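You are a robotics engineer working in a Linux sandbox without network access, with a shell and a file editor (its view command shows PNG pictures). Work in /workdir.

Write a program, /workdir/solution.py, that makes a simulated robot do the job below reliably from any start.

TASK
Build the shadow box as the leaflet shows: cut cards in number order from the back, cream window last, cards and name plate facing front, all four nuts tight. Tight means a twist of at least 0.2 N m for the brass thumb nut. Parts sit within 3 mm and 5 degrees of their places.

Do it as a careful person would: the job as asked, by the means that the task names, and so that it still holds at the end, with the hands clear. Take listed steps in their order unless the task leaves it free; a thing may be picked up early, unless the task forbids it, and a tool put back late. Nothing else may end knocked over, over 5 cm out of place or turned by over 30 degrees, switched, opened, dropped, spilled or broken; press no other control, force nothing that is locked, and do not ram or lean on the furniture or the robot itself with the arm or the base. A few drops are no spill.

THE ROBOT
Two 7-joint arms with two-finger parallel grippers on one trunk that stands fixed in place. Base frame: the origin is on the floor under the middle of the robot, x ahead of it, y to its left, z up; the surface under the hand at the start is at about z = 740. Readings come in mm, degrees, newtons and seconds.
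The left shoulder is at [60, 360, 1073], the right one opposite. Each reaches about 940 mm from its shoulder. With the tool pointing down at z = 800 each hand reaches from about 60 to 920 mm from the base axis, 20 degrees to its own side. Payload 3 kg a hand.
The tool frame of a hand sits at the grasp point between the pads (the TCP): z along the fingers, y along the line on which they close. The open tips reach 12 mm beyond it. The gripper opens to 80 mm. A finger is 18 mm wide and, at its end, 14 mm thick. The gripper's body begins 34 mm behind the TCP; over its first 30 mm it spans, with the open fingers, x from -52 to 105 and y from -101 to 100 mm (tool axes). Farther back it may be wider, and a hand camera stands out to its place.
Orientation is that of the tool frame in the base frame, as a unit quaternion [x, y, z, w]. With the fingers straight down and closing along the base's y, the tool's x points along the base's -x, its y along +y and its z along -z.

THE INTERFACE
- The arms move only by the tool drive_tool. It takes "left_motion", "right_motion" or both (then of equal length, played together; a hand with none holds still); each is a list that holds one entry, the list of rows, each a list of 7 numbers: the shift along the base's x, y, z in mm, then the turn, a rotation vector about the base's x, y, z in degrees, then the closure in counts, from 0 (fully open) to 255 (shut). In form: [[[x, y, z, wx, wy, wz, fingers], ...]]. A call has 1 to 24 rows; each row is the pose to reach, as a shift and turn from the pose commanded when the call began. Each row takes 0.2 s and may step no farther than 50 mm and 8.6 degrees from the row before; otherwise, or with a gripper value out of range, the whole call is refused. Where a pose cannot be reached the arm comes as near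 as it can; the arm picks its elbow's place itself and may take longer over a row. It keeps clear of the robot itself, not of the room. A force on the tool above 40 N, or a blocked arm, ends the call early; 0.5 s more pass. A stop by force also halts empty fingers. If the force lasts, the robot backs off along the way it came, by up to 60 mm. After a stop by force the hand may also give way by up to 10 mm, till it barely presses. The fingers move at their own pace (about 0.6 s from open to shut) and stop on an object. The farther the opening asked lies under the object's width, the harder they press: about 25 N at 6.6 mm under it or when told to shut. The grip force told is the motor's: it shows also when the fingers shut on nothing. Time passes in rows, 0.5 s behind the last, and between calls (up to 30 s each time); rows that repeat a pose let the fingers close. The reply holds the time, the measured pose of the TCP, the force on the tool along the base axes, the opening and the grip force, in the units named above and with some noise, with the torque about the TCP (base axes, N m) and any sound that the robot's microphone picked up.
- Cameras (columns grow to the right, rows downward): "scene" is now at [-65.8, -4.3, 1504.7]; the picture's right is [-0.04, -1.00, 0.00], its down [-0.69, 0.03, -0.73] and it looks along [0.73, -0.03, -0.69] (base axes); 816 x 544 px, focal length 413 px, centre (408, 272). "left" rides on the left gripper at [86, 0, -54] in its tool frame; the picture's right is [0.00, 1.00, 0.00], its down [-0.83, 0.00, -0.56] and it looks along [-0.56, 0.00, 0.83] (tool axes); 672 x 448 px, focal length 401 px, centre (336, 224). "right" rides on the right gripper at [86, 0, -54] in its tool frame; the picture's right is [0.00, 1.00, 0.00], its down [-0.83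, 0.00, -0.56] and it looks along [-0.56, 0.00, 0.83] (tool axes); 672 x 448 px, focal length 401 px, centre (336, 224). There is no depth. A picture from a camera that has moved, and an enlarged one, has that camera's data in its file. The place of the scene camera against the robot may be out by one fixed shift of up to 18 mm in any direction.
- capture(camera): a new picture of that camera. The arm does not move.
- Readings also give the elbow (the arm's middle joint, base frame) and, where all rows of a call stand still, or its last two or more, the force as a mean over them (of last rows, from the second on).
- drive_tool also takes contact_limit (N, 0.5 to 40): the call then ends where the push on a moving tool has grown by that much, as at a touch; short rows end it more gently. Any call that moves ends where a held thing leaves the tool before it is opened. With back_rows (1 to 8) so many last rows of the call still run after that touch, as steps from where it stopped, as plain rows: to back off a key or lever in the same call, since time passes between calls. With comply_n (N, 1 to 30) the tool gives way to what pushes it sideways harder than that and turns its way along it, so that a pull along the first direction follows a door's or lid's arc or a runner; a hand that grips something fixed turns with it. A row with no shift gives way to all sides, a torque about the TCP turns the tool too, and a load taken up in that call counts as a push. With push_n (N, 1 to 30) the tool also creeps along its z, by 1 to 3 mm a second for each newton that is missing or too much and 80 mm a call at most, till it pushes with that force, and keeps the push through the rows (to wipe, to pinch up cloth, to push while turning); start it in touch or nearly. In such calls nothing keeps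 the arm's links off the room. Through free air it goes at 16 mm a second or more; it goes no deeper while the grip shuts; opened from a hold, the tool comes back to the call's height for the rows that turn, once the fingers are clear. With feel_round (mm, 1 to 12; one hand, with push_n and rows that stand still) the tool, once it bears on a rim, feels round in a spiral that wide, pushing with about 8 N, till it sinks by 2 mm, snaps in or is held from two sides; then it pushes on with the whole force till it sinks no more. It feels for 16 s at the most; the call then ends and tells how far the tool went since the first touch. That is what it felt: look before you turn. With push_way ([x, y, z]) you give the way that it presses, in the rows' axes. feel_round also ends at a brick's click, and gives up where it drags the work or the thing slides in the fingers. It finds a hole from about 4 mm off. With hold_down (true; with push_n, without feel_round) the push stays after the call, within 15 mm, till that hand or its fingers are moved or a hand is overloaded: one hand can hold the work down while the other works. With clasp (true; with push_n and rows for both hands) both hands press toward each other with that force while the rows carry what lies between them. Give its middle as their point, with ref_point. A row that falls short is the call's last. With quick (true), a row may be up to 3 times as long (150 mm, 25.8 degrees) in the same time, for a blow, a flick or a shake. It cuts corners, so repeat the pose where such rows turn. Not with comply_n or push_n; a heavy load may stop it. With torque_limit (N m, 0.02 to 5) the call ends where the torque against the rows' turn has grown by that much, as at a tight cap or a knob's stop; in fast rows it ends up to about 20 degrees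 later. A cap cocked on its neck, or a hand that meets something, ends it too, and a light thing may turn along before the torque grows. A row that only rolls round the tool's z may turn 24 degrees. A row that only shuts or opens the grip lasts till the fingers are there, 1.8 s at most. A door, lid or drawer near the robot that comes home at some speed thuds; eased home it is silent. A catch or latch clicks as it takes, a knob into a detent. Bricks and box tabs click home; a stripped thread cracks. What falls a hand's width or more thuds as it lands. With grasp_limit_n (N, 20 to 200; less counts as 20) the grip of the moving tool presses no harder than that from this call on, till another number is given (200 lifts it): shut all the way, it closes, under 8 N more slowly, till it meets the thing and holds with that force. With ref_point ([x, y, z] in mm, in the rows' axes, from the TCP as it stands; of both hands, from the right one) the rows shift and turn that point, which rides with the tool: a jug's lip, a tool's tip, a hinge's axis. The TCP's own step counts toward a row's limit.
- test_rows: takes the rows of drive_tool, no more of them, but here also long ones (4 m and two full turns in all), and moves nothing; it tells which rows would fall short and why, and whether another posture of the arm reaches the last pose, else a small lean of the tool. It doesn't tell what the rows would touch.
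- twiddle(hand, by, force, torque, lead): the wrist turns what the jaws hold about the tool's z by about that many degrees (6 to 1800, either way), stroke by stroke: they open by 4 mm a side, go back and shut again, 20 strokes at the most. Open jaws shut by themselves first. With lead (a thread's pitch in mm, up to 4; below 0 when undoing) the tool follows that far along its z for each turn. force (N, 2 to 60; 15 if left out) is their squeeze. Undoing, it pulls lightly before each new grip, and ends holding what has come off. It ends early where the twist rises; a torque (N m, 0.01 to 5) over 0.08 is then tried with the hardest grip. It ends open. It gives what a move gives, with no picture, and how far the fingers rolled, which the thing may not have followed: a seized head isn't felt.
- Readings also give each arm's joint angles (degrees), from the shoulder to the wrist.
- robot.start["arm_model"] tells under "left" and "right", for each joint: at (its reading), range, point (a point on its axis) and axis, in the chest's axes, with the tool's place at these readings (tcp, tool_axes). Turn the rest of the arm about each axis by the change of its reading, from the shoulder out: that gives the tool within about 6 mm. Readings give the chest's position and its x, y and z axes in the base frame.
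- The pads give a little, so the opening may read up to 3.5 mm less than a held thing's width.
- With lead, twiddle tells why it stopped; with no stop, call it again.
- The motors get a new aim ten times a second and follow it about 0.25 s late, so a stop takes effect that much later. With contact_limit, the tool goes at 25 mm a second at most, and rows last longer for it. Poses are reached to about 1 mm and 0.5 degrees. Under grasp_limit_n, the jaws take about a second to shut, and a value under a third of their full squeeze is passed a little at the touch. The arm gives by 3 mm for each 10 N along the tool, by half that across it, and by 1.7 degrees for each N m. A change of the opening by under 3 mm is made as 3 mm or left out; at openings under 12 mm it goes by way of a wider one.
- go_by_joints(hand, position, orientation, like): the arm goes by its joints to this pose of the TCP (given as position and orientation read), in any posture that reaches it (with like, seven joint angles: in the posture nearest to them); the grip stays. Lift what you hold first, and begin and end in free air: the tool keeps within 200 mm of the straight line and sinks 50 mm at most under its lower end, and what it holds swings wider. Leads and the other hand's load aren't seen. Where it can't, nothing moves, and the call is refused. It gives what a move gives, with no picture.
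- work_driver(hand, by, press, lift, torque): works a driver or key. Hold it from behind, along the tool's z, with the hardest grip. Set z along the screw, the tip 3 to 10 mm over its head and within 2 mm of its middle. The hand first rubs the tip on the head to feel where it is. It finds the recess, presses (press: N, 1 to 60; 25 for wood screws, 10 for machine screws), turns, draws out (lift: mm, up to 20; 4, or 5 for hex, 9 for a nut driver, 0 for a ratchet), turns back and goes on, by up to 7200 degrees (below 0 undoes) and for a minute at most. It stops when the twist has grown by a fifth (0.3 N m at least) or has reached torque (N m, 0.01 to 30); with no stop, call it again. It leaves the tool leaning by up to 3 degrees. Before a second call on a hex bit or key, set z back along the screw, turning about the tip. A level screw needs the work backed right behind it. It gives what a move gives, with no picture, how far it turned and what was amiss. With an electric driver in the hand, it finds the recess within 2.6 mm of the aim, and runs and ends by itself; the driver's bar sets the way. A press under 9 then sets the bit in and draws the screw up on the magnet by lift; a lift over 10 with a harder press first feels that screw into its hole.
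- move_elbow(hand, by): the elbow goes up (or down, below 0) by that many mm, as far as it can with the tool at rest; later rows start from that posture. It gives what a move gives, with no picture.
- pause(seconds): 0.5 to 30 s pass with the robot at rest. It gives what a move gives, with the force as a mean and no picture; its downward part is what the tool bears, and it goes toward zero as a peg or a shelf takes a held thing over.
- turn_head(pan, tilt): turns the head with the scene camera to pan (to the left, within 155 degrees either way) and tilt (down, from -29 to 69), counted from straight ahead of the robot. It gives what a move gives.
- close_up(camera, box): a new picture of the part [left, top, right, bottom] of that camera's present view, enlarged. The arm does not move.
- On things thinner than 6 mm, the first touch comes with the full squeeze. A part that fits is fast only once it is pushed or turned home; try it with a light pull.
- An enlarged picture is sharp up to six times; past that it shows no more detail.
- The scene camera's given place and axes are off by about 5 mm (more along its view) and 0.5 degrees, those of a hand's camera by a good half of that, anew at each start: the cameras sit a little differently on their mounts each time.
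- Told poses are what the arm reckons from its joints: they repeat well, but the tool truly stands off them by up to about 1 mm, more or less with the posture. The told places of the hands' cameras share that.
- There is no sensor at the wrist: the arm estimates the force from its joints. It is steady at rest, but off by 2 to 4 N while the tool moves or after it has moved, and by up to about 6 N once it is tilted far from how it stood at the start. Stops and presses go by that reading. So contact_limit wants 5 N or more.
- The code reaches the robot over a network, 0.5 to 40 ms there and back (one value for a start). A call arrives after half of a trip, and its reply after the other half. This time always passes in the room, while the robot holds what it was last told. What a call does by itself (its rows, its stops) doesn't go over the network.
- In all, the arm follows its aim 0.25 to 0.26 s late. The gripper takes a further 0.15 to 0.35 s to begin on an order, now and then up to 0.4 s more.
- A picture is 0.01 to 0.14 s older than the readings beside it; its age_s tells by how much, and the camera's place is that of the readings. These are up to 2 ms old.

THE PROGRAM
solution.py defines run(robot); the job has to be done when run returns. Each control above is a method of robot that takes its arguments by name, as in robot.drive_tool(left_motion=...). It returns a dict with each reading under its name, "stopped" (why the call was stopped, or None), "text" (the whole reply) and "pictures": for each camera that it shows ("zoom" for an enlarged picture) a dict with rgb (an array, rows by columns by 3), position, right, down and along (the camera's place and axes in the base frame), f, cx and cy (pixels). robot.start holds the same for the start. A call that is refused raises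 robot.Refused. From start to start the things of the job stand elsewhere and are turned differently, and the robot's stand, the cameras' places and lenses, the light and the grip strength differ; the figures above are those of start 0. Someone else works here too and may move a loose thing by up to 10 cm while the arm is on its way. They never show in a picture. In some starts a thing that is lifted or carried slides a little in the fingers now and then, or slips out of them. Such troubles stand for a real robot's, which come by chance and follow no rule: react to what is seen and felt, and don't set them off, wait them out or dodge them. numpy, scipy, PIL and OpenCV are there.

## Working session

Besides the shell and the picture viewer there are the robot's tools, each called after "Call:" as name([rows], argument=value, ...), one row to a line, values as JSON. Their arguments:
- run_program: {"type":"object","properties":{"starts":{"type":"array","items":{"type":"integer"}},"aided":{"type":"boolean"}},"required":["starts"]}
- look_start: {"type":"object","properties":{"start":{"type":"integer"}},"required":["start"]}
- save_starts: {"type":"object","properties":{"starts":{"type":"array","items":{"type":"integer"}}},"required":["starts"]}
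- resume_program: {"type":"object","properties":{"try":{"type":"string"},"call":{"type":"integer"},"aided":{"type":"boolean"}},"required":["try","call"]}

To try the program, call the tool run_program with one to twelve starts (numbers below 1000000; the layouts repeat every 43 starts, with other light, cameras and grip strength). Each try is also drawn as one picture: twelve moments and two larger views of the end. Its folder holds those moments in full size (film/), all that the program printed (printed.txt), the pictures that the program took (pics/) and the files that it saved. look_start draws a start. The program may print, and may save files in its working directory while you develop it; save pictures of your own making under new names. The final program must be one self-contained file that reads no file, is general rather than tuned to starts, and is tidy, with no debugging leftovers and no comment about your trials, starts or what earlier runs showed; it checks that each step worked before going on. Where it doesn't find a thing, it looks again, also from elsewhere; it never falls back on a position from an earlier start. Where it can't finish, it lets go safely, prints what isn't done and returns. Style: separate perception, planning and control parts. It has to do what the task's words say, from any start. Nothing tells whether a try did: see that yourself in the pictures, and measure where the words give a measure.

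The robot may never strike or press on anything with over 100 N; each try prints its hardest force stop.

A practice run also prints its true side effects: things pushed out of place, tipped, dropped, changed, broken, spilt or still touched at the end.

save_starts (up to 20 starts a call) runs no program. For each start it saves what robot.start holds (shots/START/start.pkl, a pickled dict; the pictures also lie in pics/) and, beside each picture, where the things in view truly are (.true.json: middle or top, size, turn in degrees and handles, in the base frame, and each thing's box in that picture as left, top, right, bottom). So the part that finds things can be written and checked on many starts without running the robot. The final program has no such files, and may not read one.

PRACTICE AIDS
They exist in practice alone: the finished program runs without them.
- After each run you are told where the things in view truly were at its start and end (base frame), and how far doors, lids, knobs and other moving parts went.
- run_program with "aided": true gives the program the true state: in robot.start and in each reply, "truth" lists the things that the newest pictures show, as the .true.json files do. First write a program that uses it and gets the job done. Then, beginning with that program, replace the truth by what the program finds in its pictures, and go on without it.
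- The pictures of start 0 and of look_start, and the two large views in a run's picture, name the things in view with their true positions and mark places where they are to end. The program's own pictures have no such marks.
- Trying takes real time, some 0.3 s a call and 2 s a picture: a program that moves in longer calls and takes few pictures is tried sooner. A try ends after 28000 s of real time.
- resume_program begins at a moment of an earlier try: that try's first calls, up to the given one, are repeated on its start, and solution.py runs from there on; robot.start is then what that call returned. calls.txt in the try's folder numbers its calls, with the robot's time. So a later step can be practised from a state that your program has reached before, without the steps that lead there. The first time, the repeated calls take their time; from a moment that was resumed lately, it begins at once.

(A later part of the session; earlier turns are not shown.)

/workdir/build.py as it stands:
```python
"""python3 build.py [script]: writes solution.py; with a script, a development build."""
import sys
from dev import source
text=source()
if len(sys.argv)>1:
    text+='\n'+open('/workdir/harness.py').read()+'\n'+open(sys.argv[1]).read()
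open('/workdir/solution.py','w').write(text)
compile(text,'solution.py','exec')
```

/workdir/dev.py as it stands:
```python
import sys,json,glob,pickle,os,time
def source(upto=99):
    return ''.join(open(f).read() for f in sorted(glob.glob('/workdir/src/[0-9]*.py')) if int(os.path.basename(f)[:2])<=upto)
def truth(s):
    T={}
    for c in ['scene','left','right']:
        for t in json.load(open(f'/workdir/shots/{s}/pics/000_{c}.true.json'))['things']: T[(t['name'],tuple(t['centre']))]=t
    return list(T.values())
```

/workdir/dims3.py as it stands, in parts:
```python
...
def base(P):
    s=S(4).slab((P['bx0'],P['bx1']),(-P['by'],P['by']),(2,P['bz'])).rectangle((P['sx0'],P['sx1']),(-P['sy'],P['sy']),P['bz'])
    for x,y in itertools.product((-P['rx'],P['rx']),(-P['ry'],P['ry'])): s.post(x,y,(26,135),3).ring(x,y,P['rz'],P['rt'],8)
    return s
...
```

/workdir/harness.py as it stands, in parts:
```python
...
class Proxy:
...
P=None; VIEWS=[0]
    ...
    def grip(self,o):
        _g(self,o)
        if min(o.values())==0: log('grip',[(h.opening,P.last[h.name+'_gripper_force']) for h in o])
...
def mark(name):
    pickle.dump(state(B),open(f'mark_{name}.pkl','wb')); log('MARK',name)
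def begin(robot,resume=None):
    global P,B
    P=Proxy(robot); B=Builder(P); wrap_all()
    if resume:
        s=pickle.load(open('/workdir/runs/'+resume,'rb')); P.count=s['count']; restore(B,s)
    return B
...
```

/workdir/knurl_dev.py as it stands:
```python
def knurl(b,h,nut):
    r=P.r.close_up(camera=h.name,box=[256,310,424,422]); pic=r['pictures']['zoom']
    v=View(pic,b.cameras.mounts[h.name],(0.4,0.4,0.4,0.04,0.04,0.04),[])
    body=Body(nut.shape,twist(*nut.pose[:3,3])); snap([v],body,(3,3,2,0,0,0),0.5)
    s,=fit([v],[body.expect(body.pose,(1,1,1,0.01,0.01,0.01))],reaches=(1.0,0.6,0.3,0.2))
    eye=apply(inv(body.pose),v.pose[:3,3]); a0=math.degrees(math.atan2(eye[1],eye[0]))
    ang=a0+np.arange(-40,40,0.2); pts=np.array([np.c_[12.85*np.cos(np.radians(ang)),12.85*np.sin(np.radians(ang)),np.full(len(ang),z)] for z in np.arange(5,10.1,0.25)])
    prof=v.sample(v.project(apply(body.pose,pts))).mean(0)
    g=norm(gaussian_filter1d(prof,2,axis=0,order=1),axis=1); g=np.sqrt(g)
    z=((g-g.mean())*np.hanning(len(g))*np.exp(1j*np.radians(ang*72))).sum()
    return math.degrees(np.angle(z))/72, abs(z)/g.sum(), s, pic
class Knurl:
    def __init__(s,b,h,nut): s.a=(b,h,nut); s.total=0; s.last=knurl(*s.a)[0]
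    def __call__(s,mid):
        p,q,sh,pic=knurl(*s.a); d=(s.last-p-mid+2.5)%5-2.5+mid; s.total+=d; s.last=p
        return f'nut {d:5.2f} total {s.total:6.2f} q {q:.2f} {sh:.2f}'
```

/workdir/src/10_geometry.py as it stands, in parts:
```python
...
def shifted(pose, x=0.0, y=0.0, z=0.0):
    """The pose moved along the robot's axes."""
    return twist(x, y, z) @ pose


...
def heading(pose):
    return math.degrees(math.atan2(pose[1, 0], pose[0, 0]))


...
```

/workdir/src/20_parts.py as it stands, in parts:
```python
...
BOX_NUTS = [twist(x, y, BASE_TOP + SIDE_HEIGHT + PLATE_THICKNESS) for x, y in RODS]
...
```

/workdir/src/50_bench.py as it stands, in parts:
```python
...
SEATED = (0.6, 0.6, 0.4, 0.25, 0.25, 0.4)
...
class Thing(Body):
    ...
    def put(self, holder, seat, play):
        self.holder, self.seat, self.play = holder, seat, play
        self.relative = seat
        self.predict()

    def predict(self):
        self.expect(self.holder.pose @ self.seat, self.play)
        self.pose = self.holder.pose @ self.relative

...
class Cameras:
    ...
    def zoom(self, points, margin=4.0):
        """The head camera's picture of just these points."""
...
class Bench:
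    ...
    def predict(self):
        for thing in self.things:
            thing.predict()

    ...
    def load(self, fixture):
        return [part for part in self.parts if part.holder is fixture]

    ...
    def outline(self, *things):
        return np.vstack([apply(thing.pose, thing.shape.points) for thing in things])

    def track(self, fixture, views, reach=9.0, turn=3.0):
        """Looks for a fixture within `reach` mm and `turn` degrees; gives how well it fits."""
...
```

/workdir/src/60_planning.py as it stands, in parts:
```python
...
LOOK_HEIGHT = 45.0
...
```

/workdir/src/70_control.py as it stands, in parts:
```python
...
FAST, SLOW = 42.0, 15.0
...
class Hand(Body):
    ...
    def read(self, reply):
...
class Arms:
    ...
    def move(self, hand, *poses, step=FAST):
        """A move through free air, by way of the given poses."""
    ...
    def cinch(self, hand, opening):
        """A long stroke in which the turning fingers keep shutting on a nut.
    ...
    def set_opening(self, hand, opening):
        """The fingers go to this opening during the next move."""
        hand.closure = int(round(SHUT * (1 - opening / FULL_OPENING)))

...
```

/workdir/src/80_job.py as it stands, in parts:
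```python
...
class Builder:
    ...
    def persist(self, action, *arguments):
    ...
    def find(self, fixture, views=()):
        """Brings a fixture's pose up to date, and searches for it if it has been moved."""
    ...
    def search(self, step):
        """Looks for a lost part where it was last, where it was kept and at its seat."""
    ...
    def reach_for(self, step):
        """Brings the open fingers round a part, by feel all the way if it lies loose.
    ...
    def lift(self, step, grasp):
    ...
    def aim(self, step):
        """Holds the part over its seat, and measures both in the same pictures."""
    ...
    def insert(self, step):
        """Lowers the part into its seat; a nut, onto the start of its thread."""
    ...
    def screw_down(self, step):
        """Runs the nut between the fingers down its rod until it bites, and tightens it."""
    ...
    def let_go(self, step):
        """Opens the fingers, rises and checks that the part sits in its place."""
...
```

```bash
cd /workdir && cat runs/025_start26/printed.txt | cut -c1-420; tac runs/025_start26/solution.py | sed '/^def run(robot)/q' | tac | cut -c1-220; tac runs/021_start26/solution.py | sed '/^def run(robot)/q' | tac | cut -c1-220;  tac runs/033_start4/solution.py | sed '/^def run(robot)/q' | tac | cut -c1-220; for r in runs/04[2-5]_*; do echo -n "$r $(grep -h 'grip \[(2[45]' $r/printed.txt | tail -1 | sed 's/.*grip//') cinch $(grep -c cinch $r/printed.txt); "; done
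```

```text
2 130 [(0.15, 'free', 16.2, 0.0), (0.11, 'free', 15.8, -0.01), (0.07, 'free', 15.8, -0.13), (0.03, 'stop', 4.9, -0.11), (0.07, 'stop', 3.3, -0.08), (0.11, 'stop', 5.9, 0.02), (0.15, 'free', 16.1, -0.12)]
2 255 [(0.35, 'stop', 11.1, -0.21), (0.41, 'free', 15.5, 0.12), (0.35, 'stop', 14.6, -0.16), (0.41, 'free', 15.6, 0.1), (0.35, 'free', 15.8, 0.17), (0.29, 'free', 15.8, 0.07), (0.23, 'stop', 1.0, -0.11)]
8 130 [(0.15, 'free', 48.3, -0.07), (0.11, 'free', 48.3, -0.17), (0.07, 'stop', 39.4, -0.05), (0.11, 'free', 48.3, -0.08), (0.07, 'stop', 30.3, -0.06), (0.11, 'free', 48.3, -0.07), (0.07, 'stop', 16.6, -0.07)]
8 255 [(0.35, 'stop', 15.1, 0.04), (0.41, 'free', 47.4, 0.08), (0.35, 'free', 47.8, 0.07), (0.29, 'stop', 9.3, -0.3), (0.35, 'stop', 26.6, -0.05), (0.41, 'free', 47.8, -0.05), (0.35, 'stop', 14.3, -0.25)]
23 130 [(0.15, 'free', 115.3, -0.11), (0.11, 'free', 115.3, -0.03), (0.07, 'stop', 34.0, 0.08), (0.11, 'free', 115.7, 0.0), (0.07, 'stop', 37.2, -0.02), (0.11, 'stop', 35.9, -0.17), (0.15, 'free', 115.6, 0.03)]
23 255 [(0.35, 'stop', 82.7, 0.02), (0.41, 'free', 115.0, 0.01), (0.35, 'stop', 12.5, 0.05), (0.41, 'free', 114.3, 0.35), (0.35, 'free', 115.0, 0.04), (0.29, 'stop', 41.1, -0.1), (0.35, 'stop', 34.8, -0.11)]
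[([505.0, -192.0, 814.0], -91.0)]
def run(robot):
    b=begin(robot,'021_start26/mark_tight.pkl'); a=b.arms; h=a.right
    R=robot
    def roll(d,c,n=10,**k):
        r=R.drive_tool(right_motion=[[[0,0,0,0,0,-d*(i+1)/n,c] for i in range(n)]],**k); h0=heading(h.pose); h.read(r)
        return r,round(wrap(h0-heading(h.pose)),1)
    c=int(255*(1-39/80))
    def home():
        d=wrap(heading(h.pose)-10)
        if abs(d)>3: roll(d,c,max(1,math.ceil(abs(d)/22)))
        roll(4,c,1)
    roll(-140,c)
    for speed,n in ((2,8),(8,6),(23,5)):
        for grip in (c,255):
            t=0.15 if grip==c else 0.35; out=[]
            for i in range(7):
                if grip==255: roll(0,c,1)
                if heading(h.pose)<-20: home()
                if grip==255: roll(0,255,1); roll(0,255,2)
                r,d=roll(speed*n,grip,n,torque_limit=t)
                out.append((round(t,2),'stop' if r['stopped'] else 'free',d,r['right_moment'][2]))
                t+= (0.04 if grip==c else 0.06)*(1 if r['stopped'] else -1); t=max(t,0.03)
            print(speed,grip,out,flush=True)
            roll(0,c,1)
    r=R.capture(camera='scene'); print([ (t['centre'],t['yaw']) for t in r['truth'] if 'base' in t['name']])
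def run(robot):
    b=begin(robot,'020_start26/mark_t1440.pkl'); a=b.arms; h=a.right
    step=b.steps[16]; part=step.part
    target=b.target(step)
    def side():
        v=b.cameras.capture(a.left); c=v.project(apply(target,[(0,0,8)]))[0]
        r=P.close_up(camera='left',box=[int(c[0]-56),int(c[1]-37),int(c[0]+56),int(c[1]+38)])
        b.cameras._view(r['pictures']['zoom'],'left')
    P.verbose=True
    r=a.call('twiddle',hand='right',by=1800,lead=1.0,torque=0.25); log(untwist(h.pose),h.force); print(r['text']); print({k:v for k,v in r.items() if k not in('text','pictures','truth')})
    side(); b.cameras.capture(h); mark('tight')
    r=a.call('twiddle',hand='right',by=360,lead=1.0,torque=0.3); log(untwist(h.pose),h.force); print(r['text'])
    side()
def run(robot):
    b=begin(robot,'030_start4/mark_install14.pkl'); a=b.arms; h=a.right
    h.read(robot.start); h.aim=h.pose; a.set_opening(h,38); st=b.steps[15]; st.hand=h
    nut=st.part
    a.roll(h,-100-h.roll)
    for i in range(3): a.try_nut(h,38)
    for s in (0.5,0.5,0.5,0.5,3,3,3,3): r=P.r.pause(seconds=s); print(s,r['right_moment'])
    print(r['text'])
    nut.put(h,inv(st.grasps[0][1]),st.play)
    c=Arms.cinch; K=[]
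    def cinch(self,hand,o):
        if not K: nut.put(b.bench.base,BOX_NUTS[0],SEATED); K.append(Knurl(b,h,nut))
        c(self,hand,o); print('   ',K[0](1.5))
    Arms.cinch=cinch
    b.screw_down(st)
    for i in range(3): a.try_nut(h,38)
    b.let_go(st)
runs/042_start46  [(25.1, 41.6)] cinch 0; runs/042_start58  [(25.1, 36.7)] cinch 0; runs/042_start63  [(24.8, 41.3)] cinch 0; runs/042_start68  [(25.1, 28.1)] cinch 0; runs/042_start74  cinch 0; runs/042_start81  [(25.1, 33.8)] cinch 0; runs/043_start74  [(24.9, 21.9)] cinch 0; runs/044_start0  cinch 0; runs/044_start15  cinch 0; runs/044_start20  cinch 0; runs/044_start25  cinch 0; runs/044_start27  cinch 0; runs/044_start36  cinch 0; runs/044_start5  cinch 0; runs/044_start9  cinch 0; runs/045_start0  [(24.0, 25.0)] cinch 0; runs/045_start15  [(24.0, 30.1)] cinch 0; runs/045_start20  [(24.0, 29.4)] cinch 0; runs/045_start25  [(24.0, 24.9)] cinch 0; runs/045_start27  [(24.0, 36.8)] cinch 0; runs/045_start36  cinch 0; runs/045_start5  [(24.0, 36.7)] cinch 0; runs/045_start9  [(24.2, 29.8)] cinch 0; 
```

```bash
cd /workdir && cat knurl_dev.py > e8.py && cat >> e8.py <<'E'
cinch_strokes=lambda squeeze:0
def run(robot):
    b=begin(robot); a=b.arms; h=a.right; R=P; out=[]
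    def say(*x): print('##',*x,flush=True)
    try:
        b.persist(b.survey); b.persist(b.bring_base)
        for i in (0,1,14): b.persist(b.install,b.steps[i])
        st=b.steps[15]; nut=st.part
        b.lift(st,b.reach_for(st)); b.aim(st); b.insert(st); b.screw_down(st); mark('seated')
        c=int(255*(1-39/80))
        def go(d=0,cl=255,n=1,**k):
            r=robot.drive_tool(right_motion=[[[0,0,0,0,0,-d*(i+1)/n,cl] for i in range(n)]],**k); h.read(r); P.count+=1; P.last=r
            if 'crack' in r['text'].lower(): say('CRACK')
            return r
        def to(j):
            go(0,c,2)
            while abs(j-h.roll)>3:
                d=float(np.clip(j-h.roll,-160,160)); go(d,c,max(1,math.ceil(abs(d)/22)))
        def shut(**k): go(0,255,2,**k); go(0,255,4)
        def yaw():
            b.bench.predict(); v=b.cameras.zoom(b.bench.outline(b.bench.base,*b.bench.load(b.bench.base)),8); b.bench.track(b.bench.base,[v]); return round(heading(b.bench.base.pose),2)
        nut.put(b.bench.base,BOX_NUTS[0],SEATED)
        to(-60); shut(); full=h.squeeze; K=Knurl(b,h,nut); say('full grip',full,'yaw',yaw())
        def steps(n,d):
            row=[]
            for i in range(n):
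                j=h.roll; r=go(d); K(d/2); row.append((round(h.roll-j,1),round(K.total,1),r['right_moment'][2]))
            say('steps',d,'grip',h.squeeze,row)
        def stair(grip,t,count):
            row=[]
            for i in range(count):
                to(-64); go(4,c,1)
                if grip: shut()
                j=h.roll; r=go(20,255 if grip else c,10,torque_limit=t)
                row.append((round(t,2),int(bool(r['stopped'])),round(h.roll-j)))
                t=max(0.03,t+(0.03 if r['stopped'] else -0.03))
                if grip and i%4==3: K(1.0); row.append(round(K.total,1))
            say('stair grip',h.squeeze if grip else 0,row)
        steps(16,-3)
        for limit in [x for x in (20,28,36) if x<full-4]+[200]:
            to(-100); shut(grasp_limit_n=limit); steps(24 if limit==20 or full<24 else 8,3)
            stair(True,round(0.09+0.007*h.squeeze,2),20); say('yaw',yaw())
        stair(False,0.09,16)
        to(-60); h.aim=h.pose; a.set_opening(h,38); row=[]
        for i in range(30 if full<33 else 8):
            a.cinch(h,38); K(1.3); row.append(round(K.total,1))
        say('cinch',row,'yaw',yaw())
        b.let_go(st)
    except Exception: traceback.print_exc(file=sys.stdout)
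E
python3 build.py e8.py && python3 lint.py | head -1
```

```text
undefined: set()
```

Call:
run_program(starts=[130,151])

```text
start 130: the program ran to its end; ended at 1274 s after 903 calls; force stops 0; side effects: none; picture: runs/051_start130/film.png
truly, at the start (base frame, mm): shadow box base middle [654.0, -135.0, 814.0], turned -98.0 degrees; grooved side middle [665.0, 22.0, 808.0], turned 90.0 degrees; grooved side middle [665.0, -519.0, 814.0], turned -90.0 degrees; blue cut card middle [737.0, 137.0, 807.0], turned -90.0 degrees; yellow cut card middle [572.0, 137.0, 807.0], turned -90.0 degrees; purple cut card middle [667.0, 137.0, 807.0], turned -90.0 degrees; teal cut card middle [785.0, 137.0, 807.0], turned -90.0 degrees; beige cut card middle [620.0, 137.0, 807.0], turned -90.0 degrees; brown cut card middle [714.0, 137.0, 807.0], turned -90.0 degrees; red cut card middle [549.0, 137.0, 807.0], turned -90.0 degrees; white cut card middle [643.0, 137.0, 807.0], turned -90.0 degrees; pink cut card middle [761.0, 137.0, 807.0], turned -90.0 degrees; green cut card middle [596.0, 137.0, 808.0], turned -90.0 degrees; cream window card middle [690.0, 137.0, 808.0], turned -90.0 degrees; clear top plate middle [713.0, -388.0, 784.0], turned -90.0 degrees; brass name plate middle [560.0, -388.0, 769.0], turned -90.0 degrees
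truly, at the end (base frame, mm): shadow box base middle [479.0, -139.0, 814.0], turned -90.0 degrees; grooved side middle [488.0, -55.0, 818.0], turned 90.0 degrees; grooved side middle [487.0, -222.0, 818.0], turned -90.0 degrees; blue cut card middle [737.0, 137.0, 807.0], turned -90.0 degrees; yellow cut card middle [572.0, 137.0, 807.0], turned -90.0 degrees; purple cut card middle [667.0, 137.0, 807.0], turned -90.0 degrees; teal cut card middle [785.0, 137.0, 807.0], turned -90.0 degrees; beige cut card middle [620.0, 137.0, 807.0], turned -90.0 degrees; brown cut card middle [714.0, 137.0, 807.0], turned -90.0 degrees; red cut card middle [549.0, 137.0, 807.0], turned -90.0 degrees; white cut card middle [643.0, 137.0, 807.0], turned -90.0 degrees; pink cut card middle [761.0, 137.0, 807.0], turned -90.0 degrees; green cut card middle [596.0, 137.0, 808.0], turned -90.0 degrees; cream window card middle [690.0, 137.0, 808.0], turned -90.0 degrees; clear top plate middle [488.0, -138.0, 888.0], turned -90.0 degrees; brass name plate middle [560.0, -388.0, 769.0], turned -90.0 degrees
.42), (np.float64(2.7), 12.0, 0.41)]
## stair grip 34.3 [(0.31, 1, 1), (0.34, 1, 3), (0.37, 0, 19), (0.34, 0, 19), 13.9, (0.31, 1, 1), (0.34, 1, 4), (0.37, 0, 19), (0.34, 1, 3), 15.2, (0.37, 0, 19), (0.34, 1, 5), (0.37, 0, 18), (0.34, 1, 4), 17.1, (0.37, 1, 8), (0.4, 0, 18), (0.37, 0, 18), (0.34, 1, 6), 19.4, (0.37, 1, 8), (0.4, 0, 19), (0.37, 0, 18), (0.34, 1, 11), 21.7]
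[572 t=945] track base () ['0572_scene'] 0.93 [ 487.26 -139.77    0.34] moved [-1.19 -0.75  0.19] 0.1s
## yaw 0.34
## steps 3 grip 44.8 [(np.float64(2.4), 21.7, 0.23), (np.float64(2.9), 21.8, 0.25), (np.float64(2.5), 22.1, 0.23), (np.float64(2.8), 22.3, 0.47), (np.float64(2.8), 22.6, 0.49), (np.float64(2.9), 22.9, 0.38), (np.float64(2.8), 23.1, 0.37), (np.float64(3.0), 23.2, 0.27)]
## stair grip 44.9 [(0.4, 0, 18), (0.37, 1, 11), (0.4, 0, 18), (0.37, 1, 14), 26.3, (0.4, 0, 18), (0.37, 1, 1), (0.4, 1, 16), (0.43, 1, 18), 28.6, (0.46, 1, 2), (0.49, 0, 18), (0.46, 1, 10), (0.49, 0, 18), 30.8, (0.46, 0, 18), (0.43, 0, 18), (0.4, 0, 18), (0.37, 1, 3), 33.4, (0.4, 0, 18), (0.37, 0, 18), (0.34, 1, 4), (0.37, 0, 18), 35.7]
[706 t=1129] track base () ['0706_scene'] 0.94 [ 487.07 -139.41    0.31] moved [-0.19  0.37 -0.03] 0.1s
## yaw 0.31
## stair grip 0 [(0.09, 1, 5), (0.12, 1, 5), (0.15, 1, 18), (0.18, 0, 18), (0.15, 0, 19), (0.12, 0, 19), (0.09, 0, 18), (0.06, 0, 18), (0.03, 1, 16), (0.06, 1, 5), (0.09, 1, 12), (0.12, 0, 19), (0.09, 1, 4), (0.12, 0, 18), (0.09, 0, 19), (0.06, 1, 6)]
[776 t=1216] cinch at [547.9 -51.3 893.1] roll 83.5
[780 t=1224] cinch at [548.  -51.2 893.1] roll 91.7
[784 t=1231] cinch at [548.  -50.9 892.9] roll 92.2
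[788 t=1240] cinch at [548.4 -51.2 893.2] roll 91.8
[792 t=1247] cinch at [548.2 -51.5 892.6] roll 91.4
[796 t=1255] cinch at [548.1 -50.8 893.3] roll 92.6
[800 t=1263] cinch at [548.6 -51.4 893.2] roll 91.6
[804 t=1271] cinch at [548.2 -51.9 893.3] roll 92.2
[805 t=1271] track base () ['0805_scene'] 0.92 [ 487.57 -138.68    0.05] moved [ 0.5   0.73 -0.26] 0.1s
## cinch [35.9, 36.4, 36.7, 37.1, 37.5, 37.9, 38.5, 38.7] yaw 0.05
[810 t=1274] track base () ['0809_scene', '0810_right'] 0.93 [ 487.28 -138.62    0.06] moved [-0.3   0.06  0.01] 0.1s
[810 t=1274] measure ['0809_scene', '0810_right'] sway [ 0.12 -0.08  0.16] [-0.04 -0.18  0.21]
       nut 1 0.96 [-0.31  0.1  -0.06  0.04 -0.02 -0.01]
       base 0.91 [-0.31  0.13  0.    0.    0.   -0.02]
       left side 0.96 [-0.2  -0.03  0.07  0.01  0.01 -0.03]
       right side 0.94 [ 0.19 -0.04 -0.15  0.01  0.03 -0.01]

start 151: the program ran to its end; ended at 868 s after 573 calls; force stops 0; side effects: none; picture: runs/051_start151/film.png
truly, at the start (base frame, mm): shadow box base middle [777.0, 13.0, 814.0], turned -92.0 degrees; grooved side middle [765.0, 172.0, 808.0], turned 90.0 degrees; grooved side middle [765.0, -369.0, 814.0], turned -90.0 degrees; blue cut card middle [837.0, 287.0, 807.0], turned -90.0 degrees; yellow cut card middle [672.0, 287.0, 807.0], turned -90.0 degrees; purple cut card middle [767.0, 287.0, 807.0], turned -90.0 degrees; teal cut card middle [885.0, 287.0, 807.0], turned -90.0 degrees; beige cut card middle [720.0, 287.0, 807.0], turned -90.0 degrees; brown cut card middle [814.0, 287.0, 807.0], turned -90.0 degrees; red cut card middle [649.0, 287.0, 807.0], turned -90.0 degrees; white cut card middle [743.0, 287.0, 807.0], turned -90.0 degrees; pink cut card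 middle [861.0, 287.0, 807.0], turned -90.0 degrees; green cut card middle [696.0, 287.0, 808.0], turned -90.0 degrees; cream window card middle [790.0, 287.0, 808.0], turned -90.0 degrees; clear top plate middle [813.0, -238.0, 784.0], turned -90.0 degrees; brass name plate middle [660.0, -238.0, 769.0], turned -90.0 degrees
truly, at the end (base frame, mm): shadow box base middle [490.0, 12.0, 814.0], turned -94.0 degrees; grooved side middle [504.0, 95.0, 818.0], turned 86.0 degrees; grooved side middle [493.0, -72.0, 818.0], turned -94.0 degrees; blue cut card middle [837.0, 287.0, 807.0], turned -90.0 degrees; yellow cut card middle [672.0, 287.0, 807.0], turned -90.0 degrees; purple cut card middle [767.0, 287.0, 807.0], turned -90.0 degrees; teal cut card middle [885.0, 287.0, 807.0], turned -90.0 degrees; beige cut card middle [720.0, 287.0, 807.0], turned -90.0 degrees; brown cut card middle [814.0, 287.0, 807.0], turned -90.0 degrees; red cut card middle [649.0, 287.0, 807.0], turned -90.0 degrees; white cut card middle [743.0, 287.0, 807.0], turned -90.0 degrees; pink cut card middle [861.0, 287.0, 807.0], turned -90.0 degrees; green cut card middle [696.0, 287.0, 808.0], turned -90.0 degrees; cream window card middle [790.0, 287.0, 808.0], turned -90.0 degrees; clear top plate middle [499.0, 12.0, 888.0], turned -94.0 degrees; brass name plate middle [660.0, -238.0, 769.0], turned -90.0 degrees
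(0.09, 1, 3), (0.12, 0, 18), (0.09, 0, 18), (0.06, 1, 6), (0.09, 1, 3), (0.12, 1, 4), (0.15, 0, 18), (0.12, 1, 4), (0.15, 0, 18), (0.12, 1, 10), (0.15, 0, 18), (0.12, 0, 18), (0.09, 0, 18), (0.06, 1, 0), (0.09, 1, 4), (0.12, 1, 10)]
[375 t=637] cinch at [564.2  94.8 894.3] roll 80.1
[379 t=645] cinch at [564.8  94.3 894.2] roll 91.2
[383 t=652] cinch at [565.   94.7 894.5] roll 91.9
[387 t=660] cinch at [564.7  94.7 894.1] roll 92.0
[391 t=668] cinch at [564.3  95.  894.2] roll 91.9
[395 t=676] cinch at [564.7  94.9 894.4] roll 92.3
[399 t=684] cinch at [564.8  95.1 894.1] roll 91.8
[403 t=692] cinch at [564.4  94.7 894.2] roll 92.0
[407 t=699] cinch at [564.5  94.2 894.3] roll 92.1
[411 t=707] cinch at [564.6  94.8 894. ] roll 92.0
[415 t=715] cinch at [564.3  94.5 894.4] roll 91.5
[419 t=723] cinch at [564.6  94.3 894.5] roll 92.3
[423 t=731] cinch at [564.6  94.6 894.5] roll 92.1
[427 t=739] cinch at [564.7  94.8 894.2] roll 91.8
[431 t=747] cinch at [564.3  94.7 894. ] roll 91.9
[435 t=754] cinch at [564.6  95.  894.1] roll 92.1
[439 t=762] cinch at [564.   94.3 894.4] roll 91.8
[443 t=770] cinch at [564.5  94.5 894. ] roll 92.0
[447 t=778] cinch at [564.5  94.6 894.6] roll 92.3
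[451 t=786] cinch at [564.8  94.6 894. ] roll 92.0
[455 t=794] cinch at [564.9  94.7 894.6] roll 91.7
[459 t=802] cinch at [564.5  94.6 894.2] roll 92.5
[463 t=810] cinch at [564.5  95.2 894.3] roll 92.1
[467 t=818] cinch at [564.6  94.6 893.9] roll 91.5
[471 t=826] cinch at [564.4  95.2 894.4] roll 92.3
[475 t=834] cinch at [564.2  94.8 894.4] roll 91.9
[479 t=841] cinch at [564.5  94.7 894.1] roll 92.1
[483 t=849] cinch at [564.1  94.9 894.7] roll 91.7
[487 t=857] cinch at [564.3  94.7 894.2] roll 92.2
[491 t=865] cinch at [564.5  95.  894.3] roll 92.0
[492 t=865] track base () ['0492_scene'] 0.88 [497.22  10.68  -3.61] moved [-2.83  2.48 -3.6 ] 0.2s
## cinch [12.9, 14.3, 14.8, 16.2, 18.1, 18.4, 19.3, 19.8, 20.3, 20.6, 20.8, 21.5, 22.0, 22.4, 22.9, 22.9, 23.4, 23.4, 24.1, 23.9, 24.6, 24.9, 24.9, 25.3, 25.7, 25.6, 25.9, 25.9, 26.1, 27.0] yaw -3.61
[497 t=868] track base () ['0496_scene', '0497_right'] 0.88 [498.59  11.34  -3.71] moved [ 1.33  0.74 -0.1 ] 0.4s
[497 t=868] measure ['0496_scene', '0497_right'] sway [ 0.06 -0.22  0.23] [-0.  -0.4  0.3]
       nut 1 0.93 [-0.49 -0.06 -0.12  0.05 -0.1  -0.  ]
       base 0.95 [-0.55 -0.03  0.    0.    0.    0.  ]
       left side 0.97 [-0.17  0.13 -0.07  0.04  0.02  0.05]
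       right side 0.94 [ 0.16  0.01 -0.36 -0.02  0.07  0.09]
```

```bash
cd /workdir; for s in 130 151; do echo "--- $s"; grep '^##' runs/051_start$s/printed.txt | sed 's/np.float64(\([-0-9.]*\))/\1/g' | cut -c1-700; done
```

```text
--- 130
## full grip 45.5 yaw -0.15
## steps -3 grip 45.0 [(-3.0, -3.3, 0.02), (-2.8, -6.3, -0.02), (-2.8, -9.3, -0.02), (-2.9, -12.5, 0.04), (-3.7, -15.5, 0.06), (-2.8, -18.6, 0.09), (-2.7, -21.5, 0.02), (-2.9, -24.6, 0.03), (-2.7, -27.5, 0.1), (-3.0, -30.7, 0.17), (-2.9, -33.8, 0.09), (-2.5, -36.6, 0.19), (-2.9, -39.6, 0.03), (-3.0, -42.8, 0.07), (-2.7, -45.8, 0.03), (-2.7, -48.6, 0.07)]
## steps 3 grip 17.4 [(2.9, -45.6, 0.01), (3.0, -42.4, 0.04), (3.0, -39.2, 0.03), (2.4, -36.6, 0.08), (2.9, -33.5, 0.04), (3.1, -30.3, 0.05), (2.7, -27.5, 0.05), (3.0, -24.4, 0.07), (2.6, -21.6, 0.07), (3.0, -18.5, 0.15), (3.0, -15.4, 0.13), (2.6, -12.8, 0.25), (3.1, -10.3, 0.2), (2.9, -7.6, 0.26), (2.8, -5.0, 0.28), (2.8, -2.8, 0.21), (3.0, -0.5, 0.29), (2.7, 1.6, 0.3), (3.0, 1.6, 0.12), (3.1, 1.7, 0.18), (2.8, 1.8, 0.13), (3.0, 1.6, 0.15), (3.0, 1.7, 0.18), (2.6, 1.8, 0.22)]
## stair grip 16.3 [(0.21, 1, 8), (0.24, 0, 19), (0.21, 0, 19), (0.18, 1, 9), 2.5, (0.21, 0, 19), (0.18, 1, 10), (0.21, 0, 19), (0.18, 1, 9), 3.0, (0.21, 0, 19), (0.18, 1, 11), (0.21, 1, 12), (0.24, 0, 19), 3.5, (0.21, 0, 19), (0.18, 1, 9), (0.21, 1, 13), (0.24, 0, 19), 3.8, (0.21, 1, 11), (0.24, 0, 19), (0.21, 1, 13), (0.24, 0, 19), 4.2]
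## yaw 0.1
## steps 3 grip 25.1 [(2.2, 4.2, 0.16), (3.3, 4.3, 0.04), (2.6, 4.2, 0.14), (2.5, 4.2, 0.19), (2.8, 4.5, 0.22), (2.8, 5.9, 0.13), (3.0, 6.0, 0.11), (3.1, 6.1, 0.04)]
## stair grip 27.2 [(0.27, 0, 19), (0.24, 0, 19), (0.21, 0, 19), (0.18, 0, 19), 8.0, (0.15, 1, 3), (0.18, 1, 0), (0.21, 1, 18), (0.24, 0, 19), 8.7, (0.21, 0, 19), (0.18, 1, 0), (0.21, 1, 1), (0.24, 1, 1), 9.3, (0.27, 1, 3), (0.3, 0, 19), (0.27, 1, 4), (0.3, 0, 19), 10.2, (0.27, 0, 19), (0.24, 1, 6), (0.27, 0, 19), (0.24, 1, 1), 11.3]
## yaw 0.15
## steps 3 grip 31.6 [(2.3, 11.4, 0.26), (2.7, 11.5, 0.24), (3.0, 11.7, 0.24), (2.7, 11.6, 0.11), (2.7, 11.8, 0.27), (3.1, 11.7, 0.31), (2.6, 11.9, 0.42), (2.7, 12.0, 0.41)]
## stair grip 34.3 [(0.31, 1, 1), (0.34, 1, 3), (0.37, 0, 19), (0.34, 0, 19), 13.9, (0.31, 1, 1), (0.34, 1, 4), (0.37, 0, 19), (0.34, 1, 3), 15.2, (0.37, 0, 19), (0.34, 1, 5), (0.37, 0, 18), (0.34, 1, 4), 17.1, (0.37, 1, 8), (0.4, 0, 18), (0.37, 0, 18), (0.34, 1, 6), 19.4, (0.37, 1, 8), (0.4, 0, 19), (0.37, 0, 18), (0.34, 1, 11), 21.7]
## yaw 0.34
## steps 3 grip 44.8 [(2.4, 21.7, 0.23), (2.9, 21.8, 0.25), (2.5, 22.1, 0.23), (2.8, 22.3, 0.47), (2.8, 22.6, 0.49), (2.9, 22.9, 0.38), (2.8, 23.1, 0.37), (3.0, 23.2, 0.27)]
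## stair grip 44.9 [(0.4, 0, 18), (0.37, 1, 11), (0.4, 0, 18), (0.37, 1, 14), 26.3, (0.4, 0, 18), (0.37, 1, 1), (0.4, 1, 16), (0.43, 1, 18), 28.6, (0.46, 1, 2), (0.49, 0, 18), (0.46, 1, 10), (0.49, 0, 18), 30.8, (0.46, 0, 18), (0.43, 0, 18), (0.4, 0, 18), (0.37, 1, 3), 33.4, (0.4, 0, 18), (0.37, 0, 18), (0.34, 1, 4), (0.37, 0, 18), 35.7]
## yaw 0.31
## stair grip 0 [(0.09, 1, 5), (0.12, 1, 5), (0.15, 1, 18), (0.18, 0, 18), (0.15, 0, 19), (0.12, 0, 19), (0.09, 0, 18), (0.06, 0, 18), (0.03, 1, 16), (0.06, 1, 5), (0.09, 1, 12), (0.12, 0, 19), (0.09, 1, 4), (0.12, 0, 18), (0.09, 0, 19), (0.06, 1, 6)]
## cinch [35.9, 36.4, 36.7, 37.1, 37.5, 37.9, 38.5, 38.7] yaw 0.05
--- 151
## full grip 21.3 yaw -0.02
## steps -3 grip 20.7 [(-2.7, -2.9, -0.32), (-2.8, -5.8, -0.21), (-2.5, -8.5, -0.14), (-3.0, -11.8, -0.1), (-2.7, -14.7, -0.1), (-2.9, -17.8, -0.03), (-3.0, -21.0, -0.06), (-2.5, -23.7, -0.11), (-2.7, -26.7, -0.03), (-2.9, -29.9, -0.11), (-2.6, -32.7, -0.15), (-2.8, -35.7, -0.11), (-2.6, -38.7, -0.11), (-3.0, -41.9, -0.13), (-2.5, -44.6, -0.1), (-3.0, -47.9, -0.13)]
## steps 3 grip 21.2 [(2.7, -45.0, -0.12), (2.9, -41.9, 0.04), (2.6, -39.0, -0.12), (3.0, -35.7, -0.06), (2.5, -33.0, -0.15), (2.9, -29.9, -0.12), (2.6, -27.1, -0.2), (3.0, -23.7, -0.17), (2.6, -21.0, -0.08), (2.8, -18.0, -0.22), (2.8, -14.9, -0.14), (2.7, -12.1, -0.25), (2.5, -9.6, -0.11), (2.8, -7.0, -0.03), (2.9, -6.7, 0.03), (2.7, -6.6, 0.12), (2.6, -5.4, -0.02), (2.7, -3.4, -0.02), (2.8, -1.1, -0.1), (2.6, 0.7, 0.03), (3.1, 3.0, 0.08), (2.4, 4.9, 0.09), (3.0, 6.7, 0.07), (2.7, 6.6, 0.04)]
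## stair grip 20.7 [(0.24, 0, 18), (0.21, 1, 0), (0.24, 1, 4), (0.27, 1, 7), 7.2, (0.3, 0, 18), (0.27, 1, 18), (0.3, 0, 18), (0.27, 0, 18), 8.9, (0.24, 0, 18), (0.21, 1, 1), (0.24, 1, 0), (0.27, 0, 18), 9.6, (0.24, 0, 19), (0.21, 1, 4), (0.24, 1, 1), (0.27, 0, 18), 10.5, (0.24, 0, 18), (0.21, 0, 18), (0.18, 1, 0), (0.21, 1, 1), 11.3]
## yaw -0.01
## stair grip 0 [(0.09, 1, 3), (0.12, 0, 18), (0.09, 0, 18), (0.06, 1, 6), (0.09, 1, 3), (0.12, 1, 4), (0.15, 0, 18), (0.12, 1, 4), (0.15, 0, 18), (0.12, 1, 10), (0.15, 0, 18), (0.12, 0, 18), (0.09, 0, 18), (0.06, 1, 0), (0.09, 1, 4), (0.12, 1, 10)]
## cinch [12.9, 14.3, 14.8, 16.2, 18.1, 18.4, 19.3, 19.8, 20.3, 20.6, 20.8, 21.5, 22.0, 22.4, 22.9, 22.9, 23.4, 23.4, 24.1, 23.9, 24.6, 24.9, 24.9, 25.3, 25.7, 25.6, 25.9, 25.9, 26.1, 27.0] yaw -3.61
```

```bash
cd /workdir && cat knurl_dev.py > e9.py && cat >> e9.py <<'E'
cinch_strokes=lambda squeeze:0
def run(robot):
    b=begin(robot); a=b.arms; h=a.right; out=[]
    def say(kind,*x): out.append((kind,*x)); pickle.dump(out,open('twist.pkl','wb'))
    try:
        b.persist(b.survey); b.persist(b.bring_base)
        for i in (0,1,14): b.persist(b.install,b.steps[i])
        c=int(255*(1-39/80))
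        def go(d=0,cl=255,n=1,**k):
            r=robot.drive_tool(right_motion=[[[0,0,0,0,0,-d*(i+1)/n,cl] for i in range(n)]],**k); h.read(r); P.count+=1; P.last=r
            if 'crack' in r['text'].lower(): print('CRACK')
            return r
        def to(j):
            go(0,c,2)
            while abs(j-h.roll)>3:
                d=float(np.clip(j-h.roll,-160,160)); go(d,c,max(1,math.ceil(abs(d)/22)))
        def shut(**k): go(0,255,2,**k); go(0,255,4)
        def yaw():
            b.bench.predict(); v=b.cameras.zoom(b.bench.outline(b.bench.base,*b.bench.load(b.bench.base)),8); b.bench.track(b.bench.base,[v]); return round(heading(b.bench.base.pose),2)
        for k in (0,1):
            st=b.steps[15+k]; nut=st.part
            def fetch(st):
                if st.part.lost: b.search(st)
                if st.part.holder is not st.hand: b.lift(st,b.reach_for(st))
                b.aim(st); b.insert(st)
            b.persist(fetch,st); roll0=h.roll; full=h.squeeze
            _r=a.roll; a.roll=lambda *x:None; b.screw_down(st); del a.roll
            nut.put(b.bench.base,BOX_NUTS[k],SEATED); y=yaw(); K=Knurl(b,h,nut); say('grip',full,y)
            def look(mid): K(mid); return round(K.total,2)
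            # the first strokes may turn the nut by more than the knurl's period, so the total is found by undoing
            for i in range(22 if full<27 else 8 if full<36 else 3):
                a.cinch(h,38); t=look(2.0); say('cinch',t,yaw())
            def steps(n,d):
                for i in range(n):
                    m=[go(d)['right_moment'][2]]; m.append(go(0)['right_moment'][2]); say('step',d,look(d/2),m,heading(h.pose))
            to(20); shut(); steps(20,-3); say('yaw',yaw())
            for cycle in range(3 if full>40 else 1):
                if cycle: steps(16,-3)
                steps(18 if not cycle else 16,3)
            to(roll0); h.aim=h.pose; a.set_opening(h,38)
            a.grip({h:38}); nut.put(b.bench.base,st.seat,SEATED); a.move(h,shifted(h.aim,z=LOOK_HEIGHT),step=SLOW); b.find(b.bench.base)
    except Exception: traceback.print_exc(file=sys.stdout)
    print('-\n'*900)
E
python3 build.py e9.py && python3 lint.py | head -1
```

```text
undefined: set()
```

```bash
cd /workdir && sed -i "s/    print('-\\\\n'\*900)/    print('='*2400)/" e9.py && tail -2 e9.py && python3 build.py e9.py && python3 lint.py | head -1
```

```text
    except Exception: traceback.print_exc(file=sys.stdout)
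    print('='*2400)
undefined: set()
```

Call:
run_program(starts=[130,151,165,0])

```text
start 130: the program ran to its end; ended at 967 s after 837 calls; force stops 0; side effects: none; picture: runs/052_start130/film.png
truly, at the start (base frame, mm): shadow box base middle [654.0, -135.0, 814.0], turned -98.0 degrees; grooved side middle [665.0, 22.0, 808.0], turned 90.0 degrees; grooved side middle [665.0, -519.0, 814.0], turned -90.0 degrees; blue cut card middle [737.0, 137.0, 807.0], turned -90.0 degrees; yellow cut card middle [572.0, 137.0, 807.0], turned -90.0 degrees; purple cut card middle [667.0, 137.0, 807.0], turned -90.0 degrees; teal cut card middle [785.0, 137.0, 807.0], turned -90.0 degrees; beige cut card middle [620.0, 137.0, 807.0], turned -90.0 degrees; brown cut card middle [714.0, 137.0, 807.0], turned -90.0 degrees; red cut card middle [549.0, 137.0, 807.0], turned -90.0 degrees; white cut card middle [643.0, 137.0, 807.0], turned -90.0 degrees; pink cut card middle [761.0, 137.0, 807.0], turned -90.0 degrees; green cut card middle [596.0, 137.0, 808.0], turned -90.0 degrees; cream window card middle [690.0, 137.0, 808.0], turned -90.0 degrees; clear top plate middle [713.0, -388.0, 784.0], turned -90.0 degrees; brass name plate middle [560.0, -388.0, 769.0], turned -90.0 degrees
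truly, at the end (base frame, mm): shadow box base middle [480.0, -140.0, 814.0], turned -90.0 degrees; grooved side middle [489.0, -55.0, 818.0], turned 90.0 degrees; grooved side middle [488.0, -224.0, 818.0], turned -90.0 degrees; blue cut card middle [737.0, 137.0, 807.0], turned -90.0 degrees; yellow cut card middle [572.0, 137.0, 807.0], turned -90.0 degrees; purple cut card middle [667.0, 137.0, 807.0], turned -90.0 degrees; teal cut card middle [785.0, 137.0, 807.0], turned -90.0 degrees; beige cut card middle [620.0, 137.0, 807.0], turned -90.0 degrees; brown cut card middle [714.0, 137.0, 807.0], turned -90.0 degrees; red cut card middle [549.0, 137.0, 807.0], turned -90.0 degrees; white cut card middle [643.0, 137.0, 807.0], turned -90.0 degrees; pink cut card middle [761.0, 137.0, 807.0], turned -90.0 degrees; green cut card middle [596.0, 137.0, 808.0], turned -90.0 degrees; cream window card middle [690.0, 137.0, 808.0], turned -90.0 degrees; clear top plate middle [488.0, -140.0, 888.0], turned -90.0 degrees; brass name plate middle [560.0, -388.0, 769.0], turned -90.0 degrees
67] track base (9, 3) ['0625_scene'] 0.93 [ 488.76 -139.11   -0.47] moved [ 0.12  0.04 -0.04] 0.1s
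================================================================================================================================================================================================================================================================================================================================================================================================================================================================================================================================================================================================================================================================================================================================================================================================================================================================================================================================================================================================================================================================================================================================================================================================================================================================================================================================================================================================================================================================================================================================================================================================================================================================================================================================================================================================================================================================================================================================================================================================================================================================================================================================================================================================================================================================================================================================================================================================================================================================================================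

start 151: the program ran to its end; ended at 1036 s after 682 calls; force stops 0; side effects: none; picture: runs/052_start151/film.png
truly, at the start (base frame, mm): shadow box base middle [777.0, 13.0, 814.0], turned -92.0 degrees; grooved side middle [765.0, 172.0, 808.0], turned 90.0 degrees; grooved side middle [765.0, -369.0, 814.0], turned -90.0 degrees; blue cut card middle [837.0, 287.0, 807.0], turned -90.0 degrees; yellow cut card middle [672.0, 287.0, 807.0], turned -90.0 degrees; purple cut card middle [767.0, 287.0, 807.0], turned -90.0 degrees; teal cut card middle [885.0, 287.0, 807.0], turned -90.0 degrees; beige cut card middle [720.0, 287.0, 807.0], turned -90.0 degrees; brown cut card middle [814.0, 287.0, 807.0], turned -90.0 degrees; red cut card middle [649.0, 287.0, 807.0], turned -90.0 degrees; white cut card middle [743.0, 287.0, 807.0], turned -90.0 degrees; pink cut card middle [861.0, 287.0, 807.0], turned -90.0 degrees; green cut card middle [696.0, 287.0, 808.0], turned -90.0 degrees; cream window card middle [790.0, 287.0, 808.0], turned -90.0 degrees; clear top plate middle [813.0, -238.0, 784.0], turned -90.0 degrees; brass name plate middle [660.0, -238.0, 769.0], turned -90.0 degrees
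truly, at the end (base frame, mm): shadow box base middle [497.0, 15.0, 814.0], turned -95.0 degrees; grooved side middle [512.0, 98.0, 818.0], turned 85.0 degrees; grooved side middle [498.0, -69.0, 818.0], turned -95.0 degrees; blue cut card middle [837.0, 287.0, 807.0], turned -90.0 degrees; yellow cut card middle [672.0, 287.0, 807.0], turned -90.0 degrees; purple cut card middle [767.0, 287.0, 807.0], turned -90.0 degrees; teal cut card middle [885.0, 287.0, 807.0], turned -90.0 degrees; beige cut card middle [720.0, 287.0, 807.0], turned -90.0 degrees; brown cut card middle [814.0, 287.0, 807.0], turned -90.0 degrees; red cut card middle [649.0, 287.0, 807.0], turned -90.0 degrees; white cut card middle [743.0, 287.0, 807.0], turned -90.0 degrees; pink cut card middle [861.0, 287.0, 807.0], turned -90.0 degrees; green cut card middle [696.0, 287.0, 808.0], turned -90.0 degrees; cream window card middle [790.0, 287.0, 808.0], turned -90.0 degrees; clear top plate middle [505.0, 14.0, 888.0], turned -95.0 degrees; brass name plate middle [660.0, -238.0, 769.0], turned -90.0 degrees
=1036] track base (9, 3) ['0560_scene'] 0.93 [504.73  14.6   -4.62] moved [ 0.19  0.07 -0.01] 0.1s
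================================================================================================================================================================================================================================================================================================================================================================================================================================================================================================================================================================================================================================================================================================================================================================================================================================================================================================================================================================================================================================================================================================================================================================================================================================================================================================================================================================================================================================================================================================================================================================================================================================================================================================================================================================================================================================================================================================================================================================================================================================================================================================================================================================================================================================================================================================================================================================================================================================================================================================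

start 165: the program ran to its end; ended at 852 s after 517 calls; force stops 0; side effects: none; picture: runs/052_start165/film.png
truly, at the start (base frame, mm): shadow box base middle [700.0, -37.0, 814.0], turned -100.0 degrees; grooved side middle [715.0, 122.0, 808.0], turned 90.0 degrees; grooved side middle [715.0, -419.0, 814.0], turned -90.0 degrees; blue cut card middle [787.0, 237.0, 807.0], turned -90.0 degrees; yellow cut card middle [622.0, 237.0, 807.0], turned -90.0 degrees; purple cut card middle [717.0, 237.0, 807.0], turned -90.0 degrees; teal cut card middle [835.0, 237.0, 807.0], turned -90.0 degrees; beige cut card middle [670.0, 237.0, 807.0], turned -90.0 degrees; brown cut card middle [764.0, 237.0, 807.0], turned -90.0 degrees; red cut card middle [599.0, 237.0, 807.0], turned -90.0 degrees; white cut card middle [693.0, 237.0, 807.0], turned -90.0 degrees; pink cut card middle [811.0, 237.0, 807.0], turned -90.0 degrees; green cut card middle [646.0, 237.0, 808.0], turned -90.0 degrees; cream window card middle [740.0, 237.0, 808.0], turned -90.0 degrees; clear top plate middle [763.0, -288.0, 784.0], turned -90.0 degrees; brass name plate middle [610.0, -288.0, 769.0], turned -90.0 degrees
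truly, at the end (base frame, mm): shadow box base middle [531.0, -39.0, 814.0], turned -91.0 degrees; grooved side middle [542.0, 44.0, 818.0], turned 89.0 degrees; grooved side middle [538.0, -123.0, 818.0], turned -91.0 degrees; blue cut card middle [787.0, 237.0, 807.0], turned -90.0 degrees; yellow cut card middle [622.0, 237.0, 807.0], turned -90.0 degrees; purple cut card middle [717.0, 237.0, 807.0], turned -90.0 degrees; teal cut card middle [835.0, 237.0, 807.0], turned -90.0 degrees; beige cut card middle [670.0, 237.0, 807.0], turned -90.0 degrees; brown cut card middle [764.0, 237.0, 807.0], turned -90.0 degrees; red cut card middle [599.0, 237.0, 807.0], turned -90.0 degrees; white cut card middle [693.0, 237.0, 807.0], turned -90.0 degrees; pink cut card middle [811.0, 237.0, 807.0], turned -90.0 degrees; green cut card middle [646.0, 237.0, 808.0], turned -90.0 degrees; cream window card middle [740.0, 237.0, 808.0], turned -90.0 degrees; clear top plate middle [540.0, -39.0, 888.0], turned -91.0 degrees; brass name plate middle [610.0, -288.0, 769.0], turned -90.0 degrees
 t=852] track base (9, 3) ['0423_scene'] 0.9 [539.59 -39.04  -1.11] moved [ 0.06 -0.04 -0.01] 0.3s
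================================================================================================================================================================================================================================================================================================================================================================================================================================================================================================================================================================================================================================================================================================================================================================================================================================================================================================================================================================================================================================================================================================================================================================================================================================================================================================================================================================================================================================================================================================================================================================================================================================================================================================================================================================================================================================================================================================================================================================================================================================================================================================================================================================================================================================================================================================================================================================================================================================================================================================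

start 0: the program ran to its end; ended at 1102 s after 717 calls; force stops 0; side effects: none; picture: runs/052_start0/film.png
truly, at the start (base frame, mm): shadow box base middle [723.0, 22.0, 814.0], turned -170.0 degrees; grooved side middle [715.0, 172.0, 808.0], turned 90.0 degrees; grooved side middle [715.0, -369.0, 814.0], turned -90.0 degrees; blue cut card middle [787.0, 287.0, 807.0], turned -90.0 degrees; yellow cut card middle [622.0, 287.0, 807.0], turned -90.0 degrees; purple cut card middle [717.0, 287.0, 807.0], turned -90.0 degrees; teal cut card middle [835.0, 287.0, 807.0], turned -90.0 degrees; beige cut card middle [670.0, 287.0, 807.0], turned -90.0 degrees; brown cut card middle [764.0, 287.0, 807.0], turned -90.0 degrees; red cut card middle [599.0, 287.0, 807.0], turned -90.0 degrees; white cut card middle [693.0, 287.0, 807.0], turned -90.0 degrees; pink cut card middle [811.0, 287.0, 807.0], turned -90.0 degrees; green cut card middle [646.0, 287.0, 808.0], turned -90.0 degrees; cream window card middle [740.0, 287.0, 808.0], turned -90.0 degrees; clear top plate middle [763.0, -238.0, 784.0], turned -90.0 degrees; brass name plate middle [610.0, -238.0, 769.0], turned -90.0 degrees
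truly, at the end (base frame, mm): shadow box base middle [532.0, 14.0, 814.0], turned -94.0 degrees; grooved side middle [545.0, 97.0, 818.0], turned 86.0 degrees; grooved side middle [535.0, -71.0, 818.0], turned -94.0 degrees; blue cut card middle [787.0, 287.0, 807.0], turned -90.0 degrees; yellow cut card middle [622.0, 287.0, 807.0], turned -90.0 degrees; purple cut card middle [717.0, 287.0, 807.0], turned -90.0 degrees; teal cut card middle [835.0, 287.0, 807.0], turned -90.0 degrees; beige cut card middle [670.0, 287.0, 807.0], turned -90.0 degrees; brown cut card middle [764.0, 287.0, 807.0], turned -90.0 degrees; red cut card middle [599.0, 287.0, 807.0], turned -90.0 degrees; white cut card middle [693.0, 287.0, 807.0], turned -90.0 degrees; pink cut card middle [811.0, 287.0, 807.0], turned -90.0 degrees; green cut card middle [646.0, 287.0, 808.0], turned -90.0 degrees; cream window card middle [740.0, 287.0, 808.0], turned -90.0 degrees; clear top plate middle [541.0, 13.0, 888.0], turned -94.0 degrees; brass name plate middle [610.0, -238.0, 769.0], turned -90.0 degrees
=1102] track base (9, 3) ['0595_scene'] 0.85 [539.05  12.82  -3.54] moved [ 0.06  0.1  -0.02] 0.2s
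================================================================================================================================================================================================================================================================================================================================================================================================================================================================================================================================================================================================================================================================================================================================================================================================================================================================================================================================================================================================================================================================================================================================================================================================================================================================================================================================================================================================================================================================================================================================================================================================================================================================================================================================================================================================================================================================================================================================================================================================================================================================================================================================================================================================================================================================================================================================================================================================================================================================================================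
```

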